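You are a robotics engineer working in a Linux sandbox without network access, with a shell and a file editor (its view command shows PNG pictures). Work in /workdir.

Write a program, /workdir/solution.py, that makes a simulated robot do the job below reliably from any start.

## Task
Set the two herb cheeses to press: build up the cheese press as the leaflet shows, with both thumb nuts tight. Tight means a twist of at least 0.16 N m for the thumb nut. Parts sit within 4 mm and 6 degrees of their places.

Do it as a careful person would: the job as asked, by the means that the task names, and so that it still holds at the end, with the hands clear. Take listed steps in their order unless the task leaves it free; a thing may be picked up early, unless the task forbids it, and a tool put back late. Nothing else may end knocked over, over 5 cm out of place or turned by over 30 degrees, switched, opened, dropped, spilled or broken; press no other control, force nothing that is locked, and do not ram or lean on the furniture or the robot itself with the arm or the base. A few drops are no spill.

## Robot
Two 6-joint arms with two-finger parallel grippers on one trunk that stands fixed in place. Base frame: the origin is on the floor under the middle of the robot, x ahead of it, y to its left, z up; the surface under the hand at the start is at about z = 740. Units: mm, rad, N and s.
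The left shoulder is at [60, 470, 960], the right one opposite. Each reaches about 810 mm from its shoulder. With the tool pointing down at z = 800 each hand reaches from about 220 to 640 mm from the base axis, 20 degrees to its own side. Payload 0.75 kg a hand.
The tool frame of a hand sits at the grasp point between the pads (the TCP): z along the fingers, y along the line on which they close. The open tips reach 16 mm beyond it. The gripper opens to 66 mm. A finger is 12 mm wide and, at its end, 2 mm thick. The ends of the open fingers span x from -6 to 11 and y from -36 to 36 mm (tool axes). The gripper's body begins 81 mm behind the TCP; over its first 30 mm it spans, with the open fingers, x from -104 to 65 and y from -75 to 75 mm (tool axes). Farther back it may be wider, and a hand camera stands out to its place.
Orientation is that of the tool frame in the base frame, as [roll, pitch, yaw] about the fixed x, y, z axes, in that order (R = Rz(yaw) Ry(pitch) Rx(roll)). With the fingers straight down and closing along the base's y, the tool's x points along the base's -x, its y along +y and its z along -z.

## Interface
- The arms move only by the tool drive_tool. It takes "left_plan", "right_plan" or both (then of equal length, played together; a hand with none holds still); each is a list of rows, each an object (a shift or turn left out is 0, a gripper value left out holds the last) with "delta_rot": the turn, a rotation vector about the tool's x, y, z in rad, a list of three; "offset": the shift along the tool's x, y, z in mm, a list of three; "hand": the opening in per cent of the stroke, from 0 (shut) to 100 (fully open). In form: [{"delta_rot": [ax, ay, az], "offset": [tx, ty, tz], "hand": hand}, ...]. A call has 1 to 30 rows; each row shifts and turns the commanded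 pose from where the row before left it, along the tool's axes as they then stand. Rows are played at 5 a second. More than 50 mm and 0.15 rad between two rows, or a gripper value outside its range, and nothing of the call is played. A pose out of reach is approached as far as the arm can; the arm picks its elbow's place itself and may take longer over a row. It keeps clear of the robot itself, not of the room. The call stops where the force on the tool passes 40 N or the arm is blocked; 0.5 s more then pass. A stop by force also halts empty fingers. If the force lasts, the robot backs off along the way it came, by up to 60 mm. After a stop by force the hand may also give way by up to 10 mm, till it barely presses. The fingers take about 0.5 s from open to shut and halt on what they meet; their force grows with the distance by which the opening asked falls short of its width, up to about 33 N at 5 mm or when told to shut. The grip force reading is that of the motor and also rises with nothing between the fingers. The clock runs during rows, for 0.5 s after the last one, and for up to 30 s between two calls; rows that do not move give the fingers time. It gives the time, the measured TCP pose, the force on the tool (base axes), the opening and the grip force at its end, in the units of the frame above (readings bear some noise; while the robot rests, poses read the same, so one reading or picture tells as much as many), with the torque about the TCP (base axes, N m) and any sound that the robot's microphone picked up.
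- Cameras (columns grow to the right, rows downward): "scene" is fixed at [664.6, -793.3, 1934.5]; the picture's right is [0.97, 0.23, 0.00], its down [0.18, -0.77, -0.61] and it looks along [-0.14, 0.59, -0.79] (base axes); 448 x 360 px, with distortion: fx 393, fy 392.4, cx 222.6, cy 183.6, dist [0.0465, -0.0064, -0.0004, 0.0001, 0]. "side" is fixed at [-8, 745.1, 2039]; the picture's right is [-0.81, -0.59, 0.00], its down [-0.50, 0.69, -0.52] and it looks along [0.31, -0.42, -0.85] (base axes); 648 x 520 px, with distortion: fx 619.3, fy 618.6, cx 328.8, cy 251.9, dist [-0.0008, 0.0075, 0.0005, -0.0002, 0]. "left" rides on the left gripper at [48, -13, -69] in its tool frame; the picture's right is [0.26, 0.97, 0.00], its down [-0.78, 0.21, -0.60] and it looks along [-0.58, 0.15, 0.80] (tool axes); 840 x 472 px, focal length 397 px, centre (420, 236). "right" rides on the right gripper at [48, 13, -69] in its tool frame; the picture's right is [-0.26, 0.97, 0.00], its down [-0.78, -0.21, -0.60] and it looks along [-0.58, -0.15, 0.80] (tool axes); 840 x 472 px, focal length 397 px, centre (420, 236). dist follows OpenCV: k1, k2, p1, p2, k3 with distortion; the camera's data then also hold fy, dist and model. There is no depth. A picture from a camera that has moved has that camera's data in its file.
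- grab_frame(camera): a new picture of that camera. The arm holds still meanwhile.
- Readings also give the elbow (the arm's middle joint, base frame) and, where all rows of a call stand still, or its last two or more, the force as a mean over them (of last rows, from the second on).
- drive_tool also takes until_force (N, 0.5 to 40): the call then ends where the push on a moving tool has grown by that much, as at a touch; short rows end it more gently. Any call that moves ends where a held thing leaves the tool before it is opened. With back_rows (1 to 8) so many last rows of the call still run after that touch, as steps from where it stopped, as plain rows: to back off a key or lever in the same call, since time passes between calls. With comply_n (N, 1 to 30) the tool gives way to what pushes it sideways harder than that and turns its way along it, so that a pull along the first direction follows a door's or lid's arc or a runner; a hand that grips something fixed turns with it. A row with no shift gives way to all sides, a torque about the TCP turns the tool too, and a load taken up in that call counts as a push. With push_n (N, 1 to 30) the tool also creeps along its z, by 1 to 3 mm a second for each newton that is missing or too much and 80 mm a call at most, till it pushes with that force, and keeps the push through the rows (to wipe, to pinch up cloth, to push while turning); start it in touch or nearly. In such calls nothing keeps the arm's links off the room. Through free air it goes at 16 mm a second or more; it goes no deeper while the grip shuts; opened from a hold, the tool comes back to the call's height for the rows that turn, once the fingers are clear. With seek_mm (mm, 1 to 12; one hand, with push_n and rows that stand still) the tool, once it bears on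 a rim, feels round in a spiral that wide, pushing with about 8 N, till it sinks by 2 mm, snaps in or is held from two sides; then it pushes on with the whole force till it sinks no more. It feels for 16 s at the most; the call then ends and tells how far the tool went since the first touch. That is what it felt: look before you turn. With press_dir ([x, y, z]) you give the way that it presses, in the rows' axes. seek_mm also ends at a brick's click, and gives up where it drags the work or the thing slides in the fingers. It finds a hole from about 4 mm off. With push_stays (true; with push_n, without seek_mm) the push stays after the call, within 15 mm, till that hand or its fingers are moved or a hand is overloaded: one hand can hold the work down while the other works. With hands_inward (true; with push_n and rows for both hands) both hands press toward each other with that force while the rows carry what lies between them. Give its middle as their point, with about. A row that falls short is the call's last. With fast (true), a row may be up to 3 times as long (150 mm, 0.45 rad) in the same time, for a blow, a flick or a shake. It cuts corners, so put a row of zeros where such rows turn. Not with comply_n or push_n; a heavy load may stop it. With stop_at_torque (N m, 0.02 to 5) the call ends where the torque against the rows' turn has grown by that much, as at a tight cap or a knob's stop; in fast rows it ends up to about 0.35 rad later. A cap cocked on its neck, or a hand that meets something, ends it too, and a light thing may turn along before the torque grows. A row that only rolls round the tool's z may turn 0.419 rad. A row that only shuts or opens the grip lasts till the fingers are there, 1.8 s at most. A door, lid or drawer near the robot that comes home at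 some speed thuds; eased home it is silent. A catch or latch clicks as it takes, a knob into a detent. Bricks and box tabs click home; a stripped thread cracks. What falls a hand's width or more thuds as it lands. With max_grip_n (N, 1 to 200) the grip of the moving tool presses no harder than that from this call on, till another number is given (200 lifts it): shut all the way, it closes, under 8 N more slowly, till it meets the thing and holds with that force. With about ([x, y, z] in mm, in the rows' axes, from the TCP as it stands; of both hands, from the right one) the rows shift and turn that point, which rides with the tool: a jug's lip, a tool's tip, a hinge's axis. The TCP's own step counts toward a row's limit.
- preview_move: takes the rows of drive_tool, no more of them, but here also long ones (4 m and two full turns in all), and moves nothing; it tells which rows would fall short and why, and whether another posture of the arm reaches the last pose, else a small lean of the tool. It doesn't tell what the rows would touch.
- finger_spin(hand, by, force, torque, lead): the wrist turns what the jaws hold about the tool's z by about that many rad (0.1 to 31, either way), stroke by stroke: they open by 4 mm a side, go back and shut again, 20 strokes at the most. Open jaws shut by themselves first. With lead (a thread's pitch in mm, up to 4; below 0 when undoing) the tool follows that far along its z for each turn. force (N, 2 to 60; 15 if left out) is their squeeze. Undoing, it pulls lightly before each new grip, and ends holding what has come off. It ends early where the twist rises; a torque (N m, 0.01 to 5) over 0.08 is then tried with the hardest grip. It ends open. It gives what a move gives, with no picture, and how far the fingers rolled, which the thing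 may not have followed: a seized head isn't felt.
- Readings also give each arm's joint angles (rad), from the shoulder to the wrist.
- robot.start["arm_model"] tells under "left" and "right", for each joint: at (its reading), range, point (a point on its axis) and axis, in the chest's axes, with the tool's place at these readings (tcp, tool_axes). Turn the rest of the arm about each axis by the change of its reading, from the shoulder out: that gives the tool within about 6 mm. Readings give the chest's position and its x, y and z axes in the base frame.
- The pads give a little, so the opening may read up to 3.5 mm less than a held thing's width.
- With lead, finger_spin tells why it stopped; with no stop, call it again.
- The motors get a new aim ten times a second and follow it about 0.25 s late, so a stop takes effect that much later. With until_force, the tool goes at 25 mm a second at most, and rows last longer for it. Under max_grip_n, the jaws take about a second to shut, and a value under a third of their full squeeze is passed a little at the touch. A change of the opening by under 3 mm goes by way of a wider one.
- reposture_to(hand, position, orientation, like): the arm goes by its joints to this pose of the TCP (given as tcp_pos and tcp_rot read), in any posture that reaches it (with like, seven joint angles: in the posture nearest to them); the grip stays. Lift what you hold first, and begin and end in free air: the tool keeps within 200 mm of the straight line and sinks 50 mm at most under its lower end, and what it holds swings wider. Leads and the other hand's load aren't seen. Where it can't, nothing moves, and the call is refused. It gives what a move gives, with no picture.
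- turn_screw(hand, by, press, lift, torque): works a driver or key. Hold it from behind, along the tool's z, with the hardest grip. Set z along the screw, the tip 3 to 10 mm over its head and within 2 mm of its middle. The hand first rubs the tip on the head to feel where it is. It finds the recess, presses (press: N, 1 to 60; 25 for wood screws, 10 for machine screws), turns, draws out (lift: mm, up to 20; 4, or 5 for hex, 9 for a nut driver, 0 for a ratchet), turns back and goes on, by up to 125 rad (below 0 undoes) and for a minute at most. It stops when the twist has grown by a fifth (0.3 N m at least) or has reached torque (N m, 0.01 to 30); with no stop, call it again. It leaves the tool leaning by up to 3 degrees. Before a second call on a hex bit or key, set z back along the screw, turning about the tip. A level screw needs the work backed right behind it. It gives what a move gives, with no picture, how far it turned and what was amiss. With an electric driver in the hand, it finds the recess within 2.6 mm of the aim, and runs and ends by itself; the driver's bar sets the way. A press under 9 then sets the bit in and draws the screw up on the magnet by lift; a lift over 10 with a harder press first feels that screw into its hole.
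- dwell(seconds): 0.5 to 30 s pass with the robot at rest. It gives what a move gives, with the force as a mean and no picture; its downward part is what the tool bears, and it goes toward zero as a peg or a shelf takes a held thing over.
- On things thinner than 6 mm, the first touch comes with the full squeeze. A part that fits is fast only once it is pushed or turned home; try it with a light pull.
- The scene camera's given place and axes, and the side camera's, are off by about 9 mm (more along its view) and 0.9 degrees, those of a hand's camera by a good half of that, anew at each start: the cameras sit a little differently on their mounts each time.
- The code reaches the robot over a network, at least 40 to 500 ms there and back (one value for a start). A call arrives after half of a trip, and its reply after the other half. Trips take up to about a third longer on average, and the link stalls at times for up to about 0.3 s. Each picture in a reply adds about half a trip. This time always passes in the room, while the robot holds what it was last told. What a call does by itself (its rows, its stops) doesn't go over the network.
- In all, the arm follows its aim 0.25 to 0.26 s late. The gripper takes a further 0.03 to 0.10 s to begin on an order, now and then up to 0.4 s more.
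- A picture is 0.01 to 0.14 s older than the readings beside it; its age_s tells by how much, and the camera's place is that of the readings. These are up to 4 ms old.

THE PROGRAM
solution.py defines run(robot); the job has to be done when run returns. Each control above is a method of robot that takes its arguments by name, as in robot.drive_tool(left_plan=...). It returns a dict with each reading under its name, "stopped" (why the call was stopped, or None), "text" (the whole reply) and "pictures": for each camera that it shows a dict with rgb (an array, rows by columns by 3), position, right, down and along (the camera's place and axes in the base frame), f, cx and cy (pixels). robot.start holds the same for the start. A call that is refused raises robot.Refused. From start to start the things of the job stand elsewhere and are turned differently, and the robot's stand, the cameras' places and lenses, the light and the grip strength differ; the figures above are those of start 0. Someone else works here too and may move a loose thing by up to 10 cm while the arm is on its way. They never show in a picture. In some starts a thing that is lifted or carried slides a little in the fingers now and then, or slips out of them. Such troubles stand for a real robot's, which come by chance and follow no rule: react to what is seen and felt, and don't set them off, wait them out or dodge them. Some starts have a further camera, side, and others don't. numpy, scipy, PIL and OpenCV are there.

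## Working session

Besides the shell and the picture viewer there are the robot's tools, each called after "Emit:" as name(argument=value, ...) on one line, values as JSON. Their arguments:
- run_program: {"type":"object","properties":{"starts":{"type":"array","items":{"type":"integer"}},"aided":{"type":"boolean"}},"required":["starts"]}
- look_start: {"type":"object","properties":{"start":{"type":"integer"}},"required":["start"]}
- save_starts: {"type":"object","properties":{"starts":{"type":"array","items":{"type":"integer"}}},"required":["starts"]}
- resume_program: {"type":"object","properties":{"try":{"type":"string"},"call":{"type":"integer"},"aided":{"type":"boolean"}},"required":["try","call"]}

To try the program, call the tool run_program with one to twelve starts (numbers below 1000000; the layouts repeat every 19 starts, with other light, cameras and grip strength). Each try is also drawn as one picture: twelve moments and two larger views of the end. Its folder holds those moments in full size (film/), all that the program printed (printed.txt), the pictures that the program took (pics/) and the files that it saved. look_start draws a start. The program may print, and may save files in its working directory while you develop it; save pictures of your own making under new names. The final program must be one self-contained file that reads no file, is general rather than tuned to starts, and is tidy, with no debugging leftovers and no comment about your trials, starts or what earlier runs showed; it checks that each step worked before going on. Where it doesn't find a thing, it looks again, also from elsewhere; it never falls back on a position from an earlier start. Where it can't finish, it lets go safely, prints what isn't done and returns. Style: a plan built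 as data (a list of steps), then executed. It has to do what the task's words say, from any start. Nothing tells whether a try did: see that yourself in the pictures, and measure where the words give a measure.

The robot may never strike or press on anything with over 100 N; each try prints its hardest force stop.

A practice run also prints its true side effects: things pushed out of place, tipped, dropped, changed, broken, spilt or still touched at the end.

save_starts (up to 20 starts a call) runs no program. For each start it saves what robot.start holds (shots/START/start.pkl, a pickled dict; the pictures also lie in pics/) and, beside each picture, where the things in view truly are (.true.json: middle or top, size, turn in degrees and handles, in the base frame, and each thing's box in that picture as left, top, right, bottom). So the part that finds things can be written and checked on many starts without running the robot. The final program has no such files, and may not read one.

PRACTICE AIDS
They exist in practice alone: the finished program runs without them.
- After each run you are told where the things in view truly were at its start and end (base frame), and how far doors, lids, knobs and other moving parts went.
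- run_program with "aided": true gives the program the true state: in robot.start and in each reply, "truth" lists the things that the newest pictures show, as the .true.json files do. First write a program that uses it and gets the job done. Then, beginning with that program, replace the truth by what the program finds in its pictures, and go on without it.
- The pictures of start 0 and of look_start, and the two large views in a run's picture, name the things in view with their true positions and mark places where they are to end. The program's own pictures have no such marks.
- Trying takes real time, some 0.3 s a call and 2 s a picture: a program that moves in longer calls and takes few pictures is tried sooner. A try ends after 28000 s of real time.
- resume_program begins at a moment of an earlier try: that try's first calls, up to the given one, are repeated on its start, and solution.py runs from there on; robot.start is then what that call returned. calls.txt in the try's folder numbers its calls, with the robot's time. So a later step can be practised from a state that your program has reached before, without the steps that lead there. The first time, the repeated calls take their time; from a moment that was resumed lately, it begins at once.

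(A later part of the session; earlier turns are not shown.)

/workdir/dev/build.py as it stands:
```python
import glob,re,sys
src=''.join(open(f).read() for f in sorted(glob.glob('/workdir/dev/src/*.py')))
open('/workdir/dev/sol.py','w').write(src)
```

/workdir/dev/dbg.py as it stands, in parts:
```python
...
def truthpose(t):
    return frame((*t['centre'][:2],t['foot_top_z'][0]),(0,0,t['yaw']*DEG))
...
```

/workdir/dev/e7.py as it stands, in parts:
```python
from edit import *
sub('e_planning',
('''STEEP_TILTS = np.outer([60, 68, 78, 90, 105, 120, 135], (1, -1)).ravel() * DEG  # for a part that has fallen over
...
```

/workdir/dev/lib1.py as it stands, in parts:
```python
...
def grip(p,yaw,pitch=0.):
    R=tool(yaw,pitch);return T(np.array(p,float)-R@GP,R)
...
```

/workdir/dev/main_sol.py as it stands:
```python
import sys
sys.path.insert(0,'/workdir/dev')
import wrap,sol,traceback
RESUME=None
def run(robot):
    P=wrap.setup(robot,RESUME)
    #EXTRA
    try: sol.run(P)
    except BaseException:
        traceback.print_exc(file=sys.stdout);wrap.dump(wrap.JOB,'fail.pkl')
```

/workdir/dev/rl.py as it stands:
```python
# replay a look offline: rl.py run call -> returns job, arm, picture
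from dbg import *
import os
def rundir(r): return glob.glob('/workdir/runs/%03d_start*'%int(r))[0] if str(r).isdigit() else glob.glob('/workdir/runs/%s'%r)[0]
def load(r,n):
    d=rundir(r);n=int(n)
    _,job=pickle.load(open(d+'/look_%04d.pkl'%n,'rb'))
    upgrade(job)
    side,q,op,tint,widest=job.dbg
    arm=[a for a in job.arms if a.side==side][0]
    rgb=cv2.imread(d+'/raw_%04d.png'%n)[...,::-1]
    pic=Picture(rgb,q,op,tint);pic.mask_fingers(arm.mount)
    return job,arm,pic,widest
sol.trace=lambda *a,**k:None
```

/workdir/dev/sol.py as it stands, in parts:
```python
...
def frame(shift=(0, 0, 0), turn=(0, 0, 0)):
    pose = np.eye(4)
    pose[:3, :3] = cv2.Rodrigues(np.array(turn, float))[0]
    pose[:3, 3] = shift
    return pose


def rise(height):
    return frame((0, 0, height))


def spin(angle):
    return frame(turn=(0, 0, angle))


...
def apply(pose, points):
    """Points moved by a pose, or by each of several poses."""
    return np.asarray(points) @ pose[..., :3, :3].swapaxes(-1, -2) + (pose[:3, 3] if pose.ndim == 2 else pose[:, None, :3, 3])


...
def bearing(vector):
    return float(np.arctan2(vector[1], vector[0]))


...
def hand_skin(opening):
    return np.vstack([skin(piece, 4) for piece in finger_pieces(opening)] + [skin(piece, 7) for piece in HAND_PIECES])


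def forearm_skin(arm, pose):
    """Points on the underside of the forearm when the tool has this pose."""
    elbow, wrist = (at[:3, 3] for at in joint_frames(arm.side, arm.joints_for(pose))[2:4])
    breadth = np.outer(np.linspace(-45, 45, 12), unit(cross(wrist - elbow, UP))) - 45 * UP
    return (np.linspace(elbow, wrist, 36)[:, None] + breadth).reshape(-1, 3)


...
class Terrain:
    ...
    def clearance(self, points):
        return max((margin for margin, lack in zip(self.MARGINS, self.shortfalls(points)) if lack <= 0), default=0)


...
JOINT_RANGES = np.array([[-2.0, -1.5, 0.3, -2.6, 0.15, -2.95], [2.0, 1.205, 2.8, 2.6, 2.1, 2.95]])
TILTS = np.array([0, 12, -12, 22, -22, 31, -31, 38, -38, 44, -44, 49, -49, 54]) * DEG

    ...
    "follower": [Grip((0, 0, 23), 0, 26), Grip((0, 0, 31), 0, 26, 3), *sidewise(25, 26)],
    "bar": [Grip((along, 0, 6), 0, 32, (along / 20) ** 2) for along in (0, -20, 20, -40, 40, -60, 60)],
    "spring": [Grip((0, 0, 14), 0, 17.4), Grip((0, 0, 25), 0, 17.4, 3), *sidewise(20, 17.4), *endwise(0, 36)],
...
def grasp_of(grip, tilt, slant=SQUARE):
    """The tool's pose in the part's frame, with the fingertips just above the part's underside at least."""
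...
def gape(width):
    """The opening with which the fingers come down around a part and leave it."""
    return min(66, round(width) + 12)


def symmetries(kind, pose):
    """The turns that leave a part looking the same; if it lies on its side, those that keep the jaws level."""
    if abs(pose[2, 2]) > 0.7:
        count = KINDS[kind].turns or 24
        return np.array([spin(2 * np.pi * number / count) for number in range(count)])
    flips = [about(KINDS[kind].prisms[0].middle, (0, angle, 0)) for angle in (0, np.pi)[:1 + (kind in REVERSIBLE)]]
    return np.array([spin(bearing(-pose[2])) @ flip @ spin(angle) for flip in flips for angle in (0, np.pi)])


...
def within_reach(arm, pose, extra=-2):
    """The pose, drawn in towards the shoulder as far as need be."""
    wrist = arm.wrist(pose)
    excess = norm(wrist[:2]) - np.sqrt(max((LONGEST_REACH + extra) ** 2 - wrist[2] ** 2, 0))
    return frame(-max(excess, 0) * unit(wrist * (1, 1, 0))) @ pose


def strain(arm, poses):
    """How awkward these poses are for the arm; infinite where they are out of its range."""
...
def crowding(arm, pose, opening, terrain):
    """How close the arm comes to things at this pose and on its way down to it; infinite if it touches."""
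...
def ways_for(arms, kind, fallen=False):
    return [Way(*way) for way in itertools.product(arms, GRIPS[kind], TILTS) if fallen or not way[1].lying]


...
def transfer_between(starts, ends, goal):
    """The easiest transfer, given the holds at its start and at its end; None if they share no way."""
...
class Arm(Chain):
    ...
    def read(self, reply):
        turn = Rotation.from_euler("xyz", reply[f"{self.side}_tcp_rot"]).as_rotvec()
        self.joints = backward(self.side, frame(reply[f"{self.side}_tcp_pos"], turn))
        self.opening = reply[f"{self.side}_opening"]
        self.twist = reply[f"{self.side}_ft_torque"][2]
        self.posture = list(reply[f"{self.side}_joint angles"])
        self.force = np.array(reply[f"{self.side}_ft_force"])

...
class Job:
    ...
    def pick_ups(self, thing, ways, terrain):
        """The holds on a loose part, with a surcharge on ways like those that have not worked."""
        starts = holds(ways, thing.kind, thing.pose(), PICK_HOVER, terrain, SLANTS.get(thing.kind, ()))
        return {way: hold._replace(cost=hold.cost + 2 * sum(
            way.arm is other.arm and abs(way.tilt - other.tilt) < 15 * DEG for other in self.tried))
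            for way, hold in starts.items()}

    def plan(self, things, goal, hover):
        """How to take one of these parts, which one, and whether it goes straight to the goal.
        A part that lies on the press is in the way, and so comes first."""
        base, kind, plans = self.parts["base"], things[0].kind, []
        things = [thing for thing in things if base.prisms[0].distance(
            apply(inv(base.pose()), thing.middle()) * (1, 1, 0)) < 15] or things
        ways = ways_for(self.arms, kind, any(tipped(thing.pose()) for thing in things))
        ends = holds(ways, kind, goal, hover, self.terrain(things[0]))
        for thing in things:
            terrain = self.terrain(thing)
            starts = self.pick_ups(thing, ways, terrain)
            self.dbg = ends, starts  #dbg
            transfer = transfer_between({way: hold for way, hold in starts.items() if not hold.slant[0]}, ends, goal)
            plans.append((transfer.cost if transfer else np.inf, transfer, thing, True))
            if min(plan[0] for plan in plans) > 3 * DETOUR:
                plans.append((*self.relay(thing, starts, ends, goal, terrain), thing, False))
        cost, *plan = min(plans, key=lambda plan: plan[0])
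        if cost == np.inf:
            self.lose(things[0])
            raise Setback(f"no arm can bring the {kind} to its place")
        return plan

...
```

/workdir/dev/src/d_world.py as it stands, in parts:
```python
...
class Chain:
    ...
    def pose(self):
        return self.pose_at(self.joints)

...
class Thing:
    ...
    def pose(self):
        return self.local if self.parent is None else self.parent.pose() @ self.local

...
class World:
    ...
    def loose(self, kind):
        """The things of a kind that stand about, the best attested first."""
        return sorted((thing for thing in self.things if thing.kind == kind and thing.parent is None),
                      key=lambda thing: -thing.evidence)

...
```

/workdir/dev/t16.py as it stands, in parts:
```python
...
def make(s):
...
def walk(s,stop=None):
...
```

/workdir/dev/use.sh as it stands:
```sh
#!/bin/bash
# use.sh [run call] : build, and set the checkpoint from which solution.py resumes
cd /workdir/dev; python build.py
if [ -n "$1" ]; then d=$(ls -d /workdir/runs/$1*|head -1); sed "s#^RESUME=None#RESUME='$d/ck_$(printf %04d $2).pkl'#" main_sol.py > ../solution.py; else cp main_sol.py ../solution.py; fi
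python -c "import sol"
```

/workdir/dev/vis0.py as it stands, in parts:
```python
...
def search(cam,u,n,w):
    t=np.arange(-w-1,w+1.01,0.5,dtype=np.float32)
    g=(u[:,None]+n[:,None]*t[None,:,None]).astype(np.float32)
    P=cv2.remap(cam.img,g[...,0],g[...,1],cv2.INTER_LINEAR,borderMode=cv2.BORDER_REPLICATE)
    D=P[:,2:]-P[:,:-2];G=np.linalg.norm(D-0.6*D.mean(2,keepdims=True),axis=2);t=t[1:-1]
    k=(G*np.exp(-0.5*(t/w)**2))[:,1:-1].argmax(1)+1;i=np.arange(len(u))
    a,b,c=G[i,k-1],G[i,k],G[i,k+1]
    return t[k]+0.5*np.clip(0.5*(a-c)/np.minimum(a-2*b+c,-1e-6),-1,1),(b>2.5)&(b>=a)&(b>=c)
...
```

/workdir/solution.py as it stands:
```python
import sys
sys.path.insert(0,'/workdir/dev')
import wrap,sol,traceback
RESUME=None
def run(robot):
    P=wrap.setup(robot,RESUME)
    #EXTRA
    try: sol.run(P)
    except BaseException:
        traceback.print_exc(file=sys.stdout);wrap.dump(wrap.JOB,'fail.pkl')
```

```bash
cd /workdir/runs/035_start34; awk '$1>=98 && $1<=145' trace.txt | cut -c1-190; cd /workdir/dev; cat zz.py; ls /workdir/runs/035_start34/ov_01[01]*
```

```text
98 guess start=[404.78 43.65 753.24] at=[405.50 42.93 764.31] axis=[0.00 0.01 1.00] sighting=(3.14 0.75 1.00 0.99 399.85) gain=442.85
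98 guess start=[404.78 43.66 765.24] at=[405.58 42.94 764.35] axis=[0.00 0.01 1.00] sighting=(3.13 0.74 1.00 1.00 395.40) gain=444.80
98 guess start=[388.03 50.47 765.24] at=[405.60 42.86 764.33] axis=[0.00 0.01 1.00] sighting=(3.13 0.74 1.00 1.00 390.75) gain=410.15
98 guess start=[417.80 54.14 765.24] at=[405.54 42.91 764.32] axis=[0.00 0.01 1.00] sighting=(3.14 0.75 1.00 1.00 403.15) gain=441.75
98 guess start=[824.02 -229.25 740.00] at=[787.18 -197.43 771.65] axis=[0.16 0.34 0.93] sighting=(0.46 0.62 1.00 0.64 24.45) gain=24.05
98 guess start=[790.72 -199.95 758.00] at=[768.47 -180.19 781.83] axis=[0.18 0.33 0.93] sighting=(0.44 0.72 1.00 0.85 31.20) gain=40.80
98 guess start=[803.29 153.42 740.00] at=[777.95 153.13 762.05] axis=[0.09 0.05 0.99] sighting=(0.35 0.43 0.95 0.45 7.75) gain=28.95
98 guess start=[777.49 120.11 758.00] at=[735.14 117.53 781.97] axis=[0.19 0.10 0.98] sighting=(0.24 0.59 0.93 0.75 11.10) gain=13.10
98 doubt hoped=(3.13 0.60 1.00 0.98 273.30) rival=(3.14 0.75 1.00 1.00 403.15) error=[-0.85 0.76 0.08]
98 step name=fit the grid t=208.60 cpu=40.24 wall=180.54
98 plan arm=left cost=4.51 direct=True tilt=22.00 slant=(0 0 0) at=[631.14 214.80 740.02] lie=0.37
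102 hover sighting=(0.53 0.67 1.00 1.00 28.40) moved=[0.00 -0.29 0.05]
103 lower height=28.84 astray=2.49 force=[1.90 -1.60 0.70]
104 lower height=16.44 astray=2.25 force=[-0.20 0.00 1.60]
105 lower height=6.96 astray=0.69 force=[0.00 -0.20 0.70]
106 lower height=0.79 astray=1.55 force=[-0.70 0.00 0.30]
107 lower height=-3.36 astray=2.90 force=[-4.60 2.40 1.70]
108 hover sighting=(0.59 0.57 0.95 0.90 13.00) moved=[-0.16 0.01 0.02]
108 lower height=24.32 astray=2.76 force=[-4.60 2.40 1.70]
109 lower height=21.50 astray=1.03 force=[-4.80 2.50 1.70]
110 lower height=21.79 astray=2.08 force=[0.20 -0.20 0.60]
111 lower height=17.79 astray=1.12 force=[1.90 -0.70 0.30]
112 lower height=15.92 astray=1.58 force=[1.10 0.20 0.70]
113 lower height=11.04 astray=1.30 force=[-0.70 0.10 0.30]
114 lower height=8.71 astray=0.58 force=[0.20 -0.30 1.60]
115 lower height=3.01 astray=0.55 force=[0.40 -0.50 0.60]
116 lower height=-4.81 astray=3.27 force=[-4.20 1.30 0.70]
116 down short=-4.81
117 shut opening=24.30
119 lift moved=[-1.44 0.66 35.27] flip=[3.86 -30.07 0.38 -2.26 1.88 3.99] way=[0.03 -35.92 -0.68 -5.60 36.18 7.90]
119 SETBACK why=the fingers missed the grid
126 guess start=[405.55 42.77 757.28] at=[330.70 47.78 778.68] axis=[-0.00 0.36 0.93] sighting=(0.36 0.09 0.00 0.00 -73.40) gain=-81.45
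126 guess start=[628.69 217.43 740.00] at=[631.60 216.67 742.43] axis=[-0.00 0.00 1.00] sighting=(2.76 0.77 1.00 1.00 157.40) gain=154.10
126 guess start=[630.56 217.23 758.00] at=[631.60 216.67 742.48] axis=[-0.00 0.00 1.00] sighting=(2.76 0.74 1.00 1.00 145.40) gain=141.40
126 guess start=[629.55 235.24 758.00] at=[631.61 216.67 742.47] axis=[-0.00 0.00 1.00] sighting=(2.76 0.75 1.00 1.00 150.20) gain=138.40
126 examined spot=[630.97 214.53 750.00] found=[631.60 216.67 742.43] axis=[-0.00 0.00 1.00]
126 plan arm=left cost=5.03 direct=True tilt=-22.00 slant=(0 0 0) at=[631.60 216.66 740.18] lie=0.24
129 hover sighting=(0.77 0.86 0.99 0.99 60.80) moved=[-0.03 -0.02 0.73]
130 lower height=30.76 astray=2.54 force=[-0.20 -1.30 2.40]
131 lower height=13.34 astray=1.16 force=[0.70 0.50 0.70]
132 lower height=3.45 astray=2.31 force=[-1.00 0.30 1.60]
133 lower height=-0.62 astray=3.25 force=[-4.00 3.00 1.60]
134 hover sighting=(0.62 0.75 0.98 0.98 37.00) moved=[-0.12 0.30 0.08]
134 lower height=27.09 astray=2.99 force=[-4.00 3.00 1.60]
135 lower height=24.43 astray=0.45 force=[-4.60 2.10 1.60]
136 lower height=22.87 astray=1.75 force=[-3.40 2.30 0.80]
137 lower height=22.58 astray=3.00 force=[1.20 -0.40 1.50]
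138 lower height=17.01 astray=0.24 force=[1.30 -0.60 0.30]
139 lower height=17.09 astray=0.89 force=[0.90 -0.20 0.60]
140 lower height=9.75 astray=1.50 force=[-2.40 1.10 0.90]
141 lower height=3.16 astray=3.19 force=[-2.40 1.70 1.60]
142 lower height=-2.11 astray=3.14 force=[-3.80 2.30 1.20]
142 down short=-2.11
143 shut opening=7.20
144 lift moved=[-0.91 0.19 19.47] flip=[5.75 -32.37 2.49 -1.66 5.24 6.36] way=[0.02 -22.79 -0.10 -3.27 22.66 4.58]
# zz.py run:call[:x0:y0:x1:y1] ... : raw above, overlay (found-sharp green, else magenta) below
from rl import *
import sys
def one(spec):
    a=spec.split(':');r,n=a[0],a[1]
    r=r if '_' in r else '032_start'+r
    job,arm,pic,w=load(r,n);job.world.observe(arm,pic,w)
    x0,y0,x1,y1=map(int,a[2:6]) if len(a)>2 else (190,0,650,380)
    sc=560/(x1-x0)
    raw=cv2.resize(cv2.imread(rundir(r)+'/raw_%04d.png'%int(n))[y0:y1,x0:x1],None,fx=sc,fy=sc,interpolation=cv2.INTER_CUBIC)
    im=raw.copy();cam=arm.camera();O=job.world.outlines(cam,pic)
    job.world.measure(arm,pic,O,2);owners,roles,offsets,found,g,points=job.world.dbg
    for u,o,f in zip(pixels_of(apply(inv(cam),points)),offsets,found): cv2.circle(im,tuple(((u+.5-(x0,y0))*sc).astype(int).tolist()),1,(0,160,0) if f and abs(o)<1.3 else (255,0,255),-1)
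    print(spec,[(t.kind,*np.round(t.sighting,2).tolist()) for t in O if t.sighting.share>.2])
    return np.vstack([raw,im])
ims=[one(s) for s in sys.argv[1:]]
H=max(i.shape[0] for i in ims)
cv2.imwrite('/workdir/view/a.png',np.hstack([np.pad(i,((0,H-i.shape[0]),(0,0),(0,0))) for i in ims]))
/workdir/runs/035_start34/ov_0102_029.jpg
/workdir/runs/035_start34/ov_0108_030.jpg
```

```bash
cd /workdir/dev; cat rl.py; cat > t60.py <<'E'
from rl import *
import sys,pickle
n,job=pickle.load(open(rundir(sys.argv[1])+'/ck_%04d.pkl'%int(sys.argv[2]),'rb'))
kind=sys.argv[3]
for t in job.world.loose(kind):
    print(t.pose()[:3,3])
    terrain=job.terrain(t)
    for way in ways_for(job.arms,kind):
        tools=np.array([t.pose()@s@grasp_of(way.grip,way.tilt) for s in symmetries(kind,t.pose())])
        st=strain(way.arm,np.vstack([tools,rise(PICK_HOVER)@tools])).reshape(2,-1).max(0)
        if np.isfinite(st).any():
            k=np.argsort(st)[:4]
            print(way.arm.side,way.grip.point,round(way.tilt/DEG),[(round(st[i],1),round(crowding(way.arm,tools[i],gape(way.grip.width),terrain),1)) for i in k], (tools[k[0],2,:3]@np.vstack(HAND_PIECES).T).min()+tools[k[0],2,3]-TABLE)
h=job.terrain().grown[...,0]-TABLE
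cv2.imwrite('/workdir/view/a.png',np.clip(h*2+30*(h>0),0,255).astype(np.uint8)[::-1,::-1])
E
OMP_NUM_THREADS=1 python t60.py 035_start34 351 cheese
```

```text
# replay a look offline: rl.py run call -> returns job, arm, picture
from dbg import *
import os
def rundir(r): return glob.glob('/workdir/runs/%03d_start*'%int(r))[0] if str(r).isdigit() else glob.glob('/workdir/runs/%s'%r)[0]
def load(r,n):
    d=rundir(r);n=int(n)
    _,job=pickle.load(open(d+'/look_%04d.pkl'%n,'rb'))
    upgrade(job)
    side,q,op,tint,widest=job.dbg
    arm=[a for a in job.arms if a.side==side][0]
    rgb=cv2.imread(d+'/raw_%04d.png'%n)[...,::-1]
    pic=Picture(rgb,q,op,tint);pic.mask_fingers(arm.mount)
    return job,arm,pic,widest
sol.trace=lambda *a,**k:None
[645.38  11.17 740.08]
left (0, 0, 33) 54 [(np.float64(7.5), inf), (np.float64(inf), inf), (np.float64(inf), inf), (np.float64(inf), inf)] 25.40540174869068
left (0, 0, 38) 54 [(np.float64(6.1), inf), (np.float64(inf), inf), (np.float64(inf), inf), (np.float64(inf), inf)] 30.405159420035034
```

View /workdir/view/a.png

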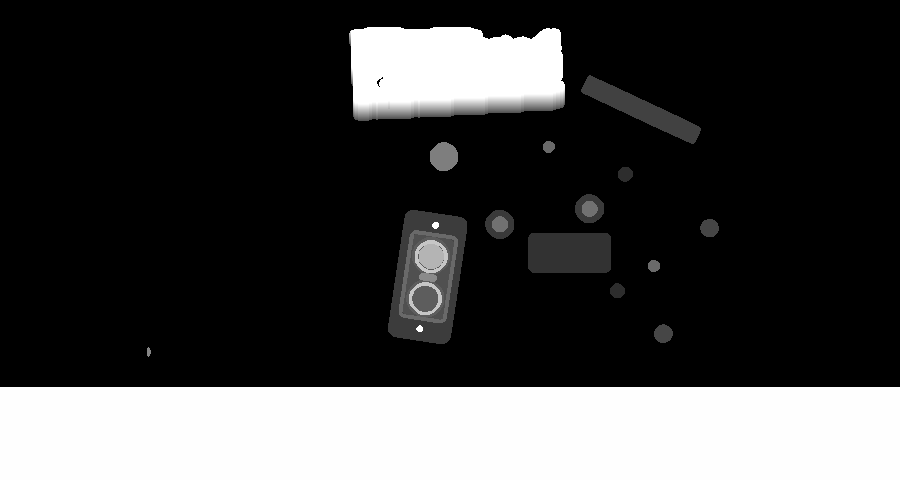

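```bash
cd /workdir/dev; cat t16.py; cat >> t60.py <<'E'
for t in job.world.loose(kind):
    terrain=job.terrain(t)
    for arm in job.arms:
      for tilt in (49,54,58,62,-49,-54,-58):
        grip=GRIPS[kind][1]
        tools=np.array([t.pose()@spin(a*DEG)@grasp_of(grip,tilt*DEG) for a in range(0,360,5)])
        st=strain(arm,np.vstack([tools,rise(PICK_HOVER)@tools])).reshape(2,-1).max(0)
        for i in np.argsort(st)[:8]:
            if np.isfinite(st[i]):
                p=tools[i]
                print(arm.side,tilt,i*5,round(st[i],1),terrain.clearance(apply(p,hand_skin(63))),terrain.clearance(forearm_skin(arm,p)),[terrain.clearance(apply(within_reach(arm,rise(h)@p),hand_skin(63))) for h in (70,130,190)])
E
OMP_NUM_THREADS=1 python t60.py 035_start34 351 cheese
```

```text
# offline planning over the saved layouts
from dbg import *
import sys,json,sol
class Fake:
    def __init__(s,r): s.start=r
def layout(s):
    T={}
    for f in glob.glob(f'/workdir/shots/{s}/pics/*.true.json'):
        j=json.load(open(f));j=j if isinstance(j,list) else j.get('things',j)
        for t in j: T[(t['name'],*t['centre'])]=t
    return list(T.values())
def make(s):
    job=Job(Fake(pickle.load(open(f'/workdir/shots/{s}/start.pkl','rb'))))
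    for t in layout(s):
        k=t['name'].split()[-1]
        if k in KINDS:
            th=Thing(k);job.world.put(th,truthpose(t),SEATED);th.sure=True
    try: job.clutter=pickle.load(open(f'/tmp/cl{s}.pkl','rb'))
    except Exception:
        S=Clutter.SPOTS;job.clutter.foreign=(S[:,0]>735)&(abs(S[:,1])<215);job.clutter.bare=~job.clutter.foreign&(abs(S[:,1])<600)&(S[:,0]>170)&(S[:,0]<860)
    job.parts['base']=job.world.loose('base')[0]
    return job
sol.trace=lambda *a,**k:None
Job.inspect=Job.lose=lambda *a,**k:None
Job.gather=lambda s,kind,h=():s.world.loose(kind)
def walk(s,stop=None):
    job=make(s);out=[];t0=time.time()
    for st in PLAN:
        if st.action is Job.tighten:
            nut=job.parts[st.details[0]];on=[p for p in job.parts.values() if norm((p.pose()-nut.pose())[:2,3])<6]
            a,g=longest_stroke(job.arms,frame(nut.pose()[:3,3]),job.terrain(*on));out.append('arc:%s%d/%d'%(a.side[0].upper(),round(180-tilt_of(g[0])/DEG),len(g)) if len(g) else 'arc:FAIL')
        if st.action is Job.make_room:
            def take(th,tr): out.append('EARLY-%s:%s%d/%.0f'%(th.kind[:3],tr.arm.side[0].upper(),round(180-tilt_of(tr.grasp)/DEG),tr.cost));job.world.put(th,tr.goal,SEATED)
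            job.take=take;job.set_down=lambda *a:None
            for _ in range(5):
                if job.make_room(): break
        if st.action is not Job.fit: continue
        kind,name,support,place,entry,slack,drop=st.details
        if name==stop: return job,st
        if not job.world.loose(kind): th=Thing(kind);job.world.put(th,job.parts[support].pose()@frame(place),SEATED,job.parts['base']);job.parts[name]=th;continue
        seat=job.parts[support].pose()@frame(place)@rise(drop)
        for _ in range(5):
            try: tr,th,direct=job.plan(job.world.loose(kind),seat,entry+35)
            except Setback as e:
                L=job.world.loose(kind);th=L[0] if L else Thing(kind)
                out.append(kind[:3]+(':FAIL(%d,%s)@%d,%d'%(len(job.dbg[0]),len(job.dbg[1]),*th.pose()[:2,3]) if 'arm' in str(e) else ':none'));break
            out.append('%s:%s%d%s/%.0f%s'%(kind[:3],tr.arm.side[0].upper(),round(180-tilt_of(tr.grasp)/DEG),('*%d'%tr.grip.point[0] if tr.grip.cost else '')+('s%d,%d'%tr.slant[::2] if any(tr.slant) else ''),tr.cost,'' if direct else '>'))
            if direct: break
            job.world.put(th,tr.goal,SEATED)
        job.world.put(th,seat@rise(-drop),SEATED,job.parts['base']);job.parts[name]=th
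    print(s,'%.0fs'%(time.time()-t0),*out,flush=True)
if __name__=='__main__':
  for s in sys.argv[1:]: walk(s)
[645.38  11.17 740.08]
left (0, 0, 33) 54 [(np.float64(7.5), inf), (np.float64(inf), inf), (np.float64(inf), inf), (np.float64(inf), inf)] 25.40540174869068
left (0, 0, 38) 54 [(np.float64(6.1), inf), (np.float64(inf), inf), (np.float64(inf), inf), (np.float64(inf), inf)] 30.405159420035034
left 54 300 6.1 0 24 [0, 24, 24]
left 54 305 6.2 6 24 [6, 24, 24]
left 54 295 6.7 4 24 [4, 24, 24]
left 54 310 7.1 0 24 [0, 16, 24]
left 54 290 8.9 10 24 [10, 24, 24]
left 58 310 7.8 0 24 [0, 16, 24]
left 58 290 8.0 10 24 [10, 16, 24]
left 58 295 8.1 4 24 [4, 16, 24]
left 58 315 8.4 0 24 [0, 6, 24]
left 58 305 8.7 2 24 [2, 16, 24]
left 58 300 9.0 0 24 [0, 16, 24]
left 62 315 9.6 0 10 [0, 6, 24]
left 62 290 9.9 10 24 [10, 16, 24]
left 62 285 11.0 16 24 [16, 16, 24]
left 62 310 11.4 0 10 [0, 6, 24]
left 62 295 12.8 4 24 [4, 16, 24]
left -49 115 9.6 4 24 [4, 24, 24]
left -54 125 6.5 2 24 [2, 24, 24]
left -54 115 6.5 4 24 [4, 16, 24]
left -54 130 6.6 0 24 [0, 16, 24]
left -54 110 7.8 10 24 [10, 16, 24]
left -54 135 8.5 0 24 [0, 10, 24]
left -58 110 8.3 10 24 [10, 16, 24]
left -58 135 8.4 0 16 [0, 10, 16]
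left -58 130 8.7 0 16 [0, 16, 24]
left -58 115 9.3 4 24 [4, 10, 24]
left -58 105 10.6 16 24 [16, 16, 24]
```

```bash
cd /workdir/dev; cp -r src src_bak7; cat > /tmp/e.py <<'E'
import sys
sys.path.insert(0,'/workdir/dev'); from edit import *
sub('e_planning',("49, -49, 54]) * DEG","49, -49, 54, -54]) * DEG"),("KINDS[kind].turns or 24","KINDS[kind].turns or 48"))
E
python /tmp/e.py; ./use.sh
python - <<'E'
s=open('t16.py').read()
s=s.replace("nut=job.parts[st.details[0]]","nut=job.parts[st.details[1]]")
s=s.replace("seat=job.parts[support].pose()@frame(place)@rise(drop)","seat=job.parts['base'].pose()@frame(place)@rise(drop)")
s=s.replace("job.world.put(th,job.parts[support].pose()@frame(place),SEATED","job.world.put(th,job.parts['base'].pose()@frame(place),SEATED")
s=s.replace("job.world.put(th,truthpose(t),SEATED);th.sure=True","job.world.put(th,frame(SHIFT)@truthpose(t),SEATED);th.sure=True")
s=s.replace("class Fake:","import os\nSHIFT=eval(os.environ.get('SHIFT','(0,0,0)'))\nclass Fake:")
open('t16.py','w').write(s)
E
(SHIFT="(6,0,0)" OMP_NUM_THREADS=1 timeout 560 python t16.py 0 1 2 3 4 5 6 7 8 9 > /tmp/p1.txt 2>&1 &  SHIFT="(6,0,0)" OMP_NUM_THREADS=1 timeout 560 python t16.py 10 11 12 13 14 15 16 17 18 > /tmp/p2.txt 2>&1; wait); cat /tmp/p1.txt /tmp/p2.txt | python -c "
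import sys,re
for l in sys.stdin:
    p=l.split();print(*p[:2],*[x for x in p[2:] if 'FAIL' in x or '>' in x or 'EARLY' in x or 'none' in x or (x[:3]!='arc' and int(re.search(r'/(\d+)',x).group(1))>14)])"
```

```text
0 70s bar:R31*-20s-16,-12/25> spr:R22/3> was:R31/5> nut:R22/4> nut:R49/18
1 47s bar:FAIL(97,0)@610,-75
2 41s
3 33s tra:L0/3>
4 40s tra:L0/2> spr:R49*0/18
5 40s gri:L49*0s0,20/34> bar:R31*20s-16,12/23>
6 30s tra:L12/15
7 35s tra:L0/2> gri:L0/2> mou:L31/5>
8 31s
9 45s che:L49/16
10 54s gri:L49*0s0,10/28> che:R49*0/22
11 53s bar:R12s9,0/12>
12 37s tra:L12/3> gri:L22*0/6> bar:R22*20/16
13 37s bar:R0/3>
14 29s tra:L0/2>
15 48s che:L54*0/24 bar:R38*-20s-9,-12/23> bar:R38*20/16
16 40s tra:L0/2> gri:L44*0s0,-10/23> fol:L49*0/22 bar:R31*-20/7>
17 54s fol:L49/15 bar:R12s16,0/19> was:R12/3>
18 39s bar:R12s9,0/12>
```

```bash
cd /workdir/dev; cat > t61.py <<'E'
from t16 import *
import t16
for sh in [(0,0,0),(2,0,0),(4,0,0),(4,3,0),(6,0,0),(8,4,0)]:
    t16.SHIFT=sh
    job=make(sys.argv[1]);kind=sys.argv[2]
    t=job.world.loose(kind)[0]
    hs=job.pick_ups(t,ways_for(job.arms,kind),job.terrain(t))
    print(sh,t.pose()[:2,3],round(bearing(t.pose()[:2,0])/DEG),len(hs),[(w.arm.side[0],w.grip.point[0],round(w.tilt/DEG),round(h.cost),h.slant) for w,h in sorted(hs.items(),key=lambda x:x[1].cost)[:4]])
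h=job.terrain().grown[...,0]-TABLE
cv2.imwrite('/workdir/view/a.png',np.clip(h*2+30*(h>0),0,255).astype(np.uint8)[::-1,::-1])
E
OMP_NUM_THREADS=1 python t61.py 1 bar; grep -h -A12 "fit the bar" /workdir/runs/03*_start20/trace.txt /workdir/runs/03*_start1/trace.txt | grep -E "plan|SETB"
```

```text
(0, 0, 0) [604. -75.] -65 10 [('r', -60, 22, 26, (-16, 0, -12)), ('r', 40, -22, 26, (16, 0, -12)), ('r', -40, 22, 26, (-16, 0, -12)), ('r', 60, -22, 27, (16, 0, -12))]
(2, 0, 0) [606. -75.] -65 4 [('r', -60, 22, 28, (-16, 0, -12)), ('r', 40, -22, 28, (16, 0, -12)), ('r', -40, 22, 28, (-16, 0, -12)), ('r', 60, -22, 29, (16, 0, -12))]
(4, 0, 0) [608. -75.] -65 0 []
(4, 3, 0) [608. -72.] -65 0 []
(6, 0, 0) [610. -75.] -65 0 []
(8, 4, 0) [612. -71.] -65 0 []
478 SETBACK why=no arm can bring the bar to its place
482 SETBACK why=no arm can bring the bar to its place
486 SETBACK why=no arm can bring the bar to its place
490 SETBACK why=no arm can bring the bar to its place
494 SETBACK why=no arm can bring the bar to its place
498 SETBACK why=no arm can bring the bar to its place
502 SETBACK why=no arm can bring the bar to its place
506 SETBACK why=no arm can bring the bar to its placegrep: /workdir/runs/03*_start1/trace.txt: No such file or directory
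```

View /workdir/view/a.png

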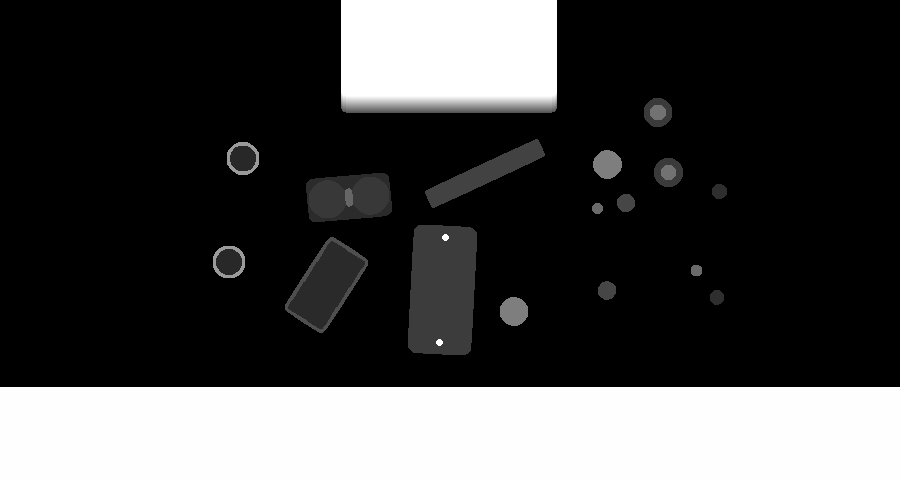

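```bash
cd /workdir/dev; cat > t61.py <<'E'
from t16 import *
import t16
t16.SHIFT=eval(sys.argv[3])
job,st=walk(sys.argv[1],'bar');kind=sys.argv[2]
t=job.world.loose(kind)[0];terrain=job.terrain(t)
for arm in job.arms:
  for along in (-100,-80,-60,-40,40,60,80,100):
    grip=Grip((along,0,6),0,32)
    out=[]
    for tilt in TILTS:
      for slant in [SQUARE]+SLANTS['bar']+[(0,0,12),(0,0,-12)]:
        p=t.pose()@grasp_of(grip,tilt,slant)
        st=strain(arm,np.array([p,rise(PICK_HOVER)@p])).max()
        if np.isfinite(st):
            pts=apply(p,hand_skin(44))
            out.append((round(st+crowding(arm,p,44,terrain)+norm(slant)*.8,1),round(st,1),round(tilt/DEG),slant,terrain.clearance(pts),round(pts[hand_skin(44)[:,2]<-30,2].min()-TABLE),terrain.clearance(forearm_skin(arm,p))))
    print(arm.side,along,*[' '.join(map(str,o))+' |' for o in sorted(out,key=lambda o:o[:2])[:3]])
E
OMP_NUM_THREADS=1 python t61.py 1 bar "(5,0,0)"; grep -n '"bar"' src/b_shapes.py
```

```text
left -100 3.4 0.8 38 (0, 0, 0) 6 25 24 | 4.1 1.4 44 (0, 0, 0) 6 15 24 | 8.2 2.7 49 (0, 0, 0) 6 7 24 |
left -80 17.7 3.1 44 (9, 0, -12) 6 13 24 | 19.7 8.5 44 (-9, 0, 0) 4 12 24 | 25.2 1.2 38 (16, 0, -12) 2 20 24 |
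left -60 inf 2.0 44 (16, 0, 0) 0 10 24 | inf 2.1 44 (9, 0, 12) 0 10 24 | inf 2.5 44 (16, 0, 12) 0 7 16 |
left -40 inf 10.0 49 (9, 0, 12) 0 2 16 | inf 10.0 49 (16, 0, 12) 0 -1 10 | inf 11.4 54 (16, 0, 0) 0 -6 24 |
left 40
left 60
left 80
left 100
right -100
right -80
right -60
right -40
right 40
right 60
right 80
right 100
107:    "bar": Kind(1, "tan", 2, [
```

```bash
cd /workdir/dev; cat > /tmp/e.py <<'E'
import sys
sys.path.insert(0,'/workdir/dev'); from edit import *
sub('e_planning',("for along in (0, -20, 20, -40, 40, -60, 60)]","for along in range(-100, 101, 20)]"))
E
python /tmp/e.py; ./use.sh; cat > /tmp/pl.sh <<'E'
cd /workdir/dev
(SHIFT="$1" OMP_NUM_THREADS=1 timeout 570 python t16.py 0 1 2 3 4 5 6 7 8 9 > /tmp/p1.txt 2>&1 &  SHIFT="$1" OMP_NUM_THREADS=1 timeout 570 python t16.py 10 11 12 13 14 15 16 17 18 > /tmp/p2.txt 2>&1; wait); cat /tmp/p1.txt /tmp/p2.txt | python -c "
import sys,re
for l in sys.stdin:
    p=l.split();print(*p[:2],*[x for x in p[2:] if 'FAIL' in x or '>' in x or 'EARLY' in x or 'none' in x or (x[:3]!='arc' and int(re.search(r'/(\d+)',x).group(1))>14)])"
E
bash /tmp/pl.sh "(12,0,0)"
```

```text
0 52s che:R44/15 bar:R31*-40s-16,-12/27> spr:R22/3> was:R31/5> nut:R22/4> nut:FAIL(24,0)@611,10
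1 32s bar:L38*-100/35
2 28s
3 26s tra:L0/3>
4 34s tra:L0/2> bar:R12s9,0/10> spr:R49*0/22
5 29s gri:FAIL(60,0)@658,56 bar:R31*20s-16,12/24>
6 25s tra:L0/3> fol:R44/15
7 29s tra:L0/2> gri:L0/2> mou:L31/5> bar:R22*20/16
8 26s
9 36s che:L49/18
10 46s gri:L49*0s0,10/32> che:R54*0/25
11 38s bar:R12*20s9,0/13>
12 26s tra:L12/3> gri:L22*0/7> bar:R12s9,0/10>
13 32s bar:R12/3>
14 22s tra:L0/2>
15 38s che:L54*0/28 bar:R31*20s16,-12/25> bar:R38*20/17
16 32s tra:L0/2> gri:L49*0s0,-10/26> fol:L54*0/27 bar:R31*-20/7>
17 43s fol:L49*0/17 bar:R12*-20s-16,0/21> spr:R49/15 was:R12/3>
18 33s bar:R22s9,0/12>
```

```bash
cd /workdir/dev; cat > /tmp/e.py <<'E'
import sys
sys.path.insert(0,'/workdir/dev'); from edit import *
sub('g_job',("""            transfer = transfer_between({way: hold for way, hold in starts.items() if not hold.slant[0]}, ends, goal)
""","""            exact = {way: hold for way, hold in starts.items() if not hold.slant[0] and way.grip.cost < 10}
            transfer = transfer_between(exact, ends, goal)
"""))
E
python /tmp/e.py; ./use.sh; SHIFT="(3,0,0)" OMP_NUM_THREADS=1 python t16.py 1
```

```text
1 45s tra:L0/4 gri:L12/3 mou:L12/3 mou:L12/3 che:R0/4 che:R12/6 fol:R0/4 fol:R31/6 bar:L38*80/36> bar:L12/3 spr:R12/4 spr:R31/7 was:R12/4 was:R31/7 nut:R12/3 nut:R31/6 arc:R0/45 arc:R31/16
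```

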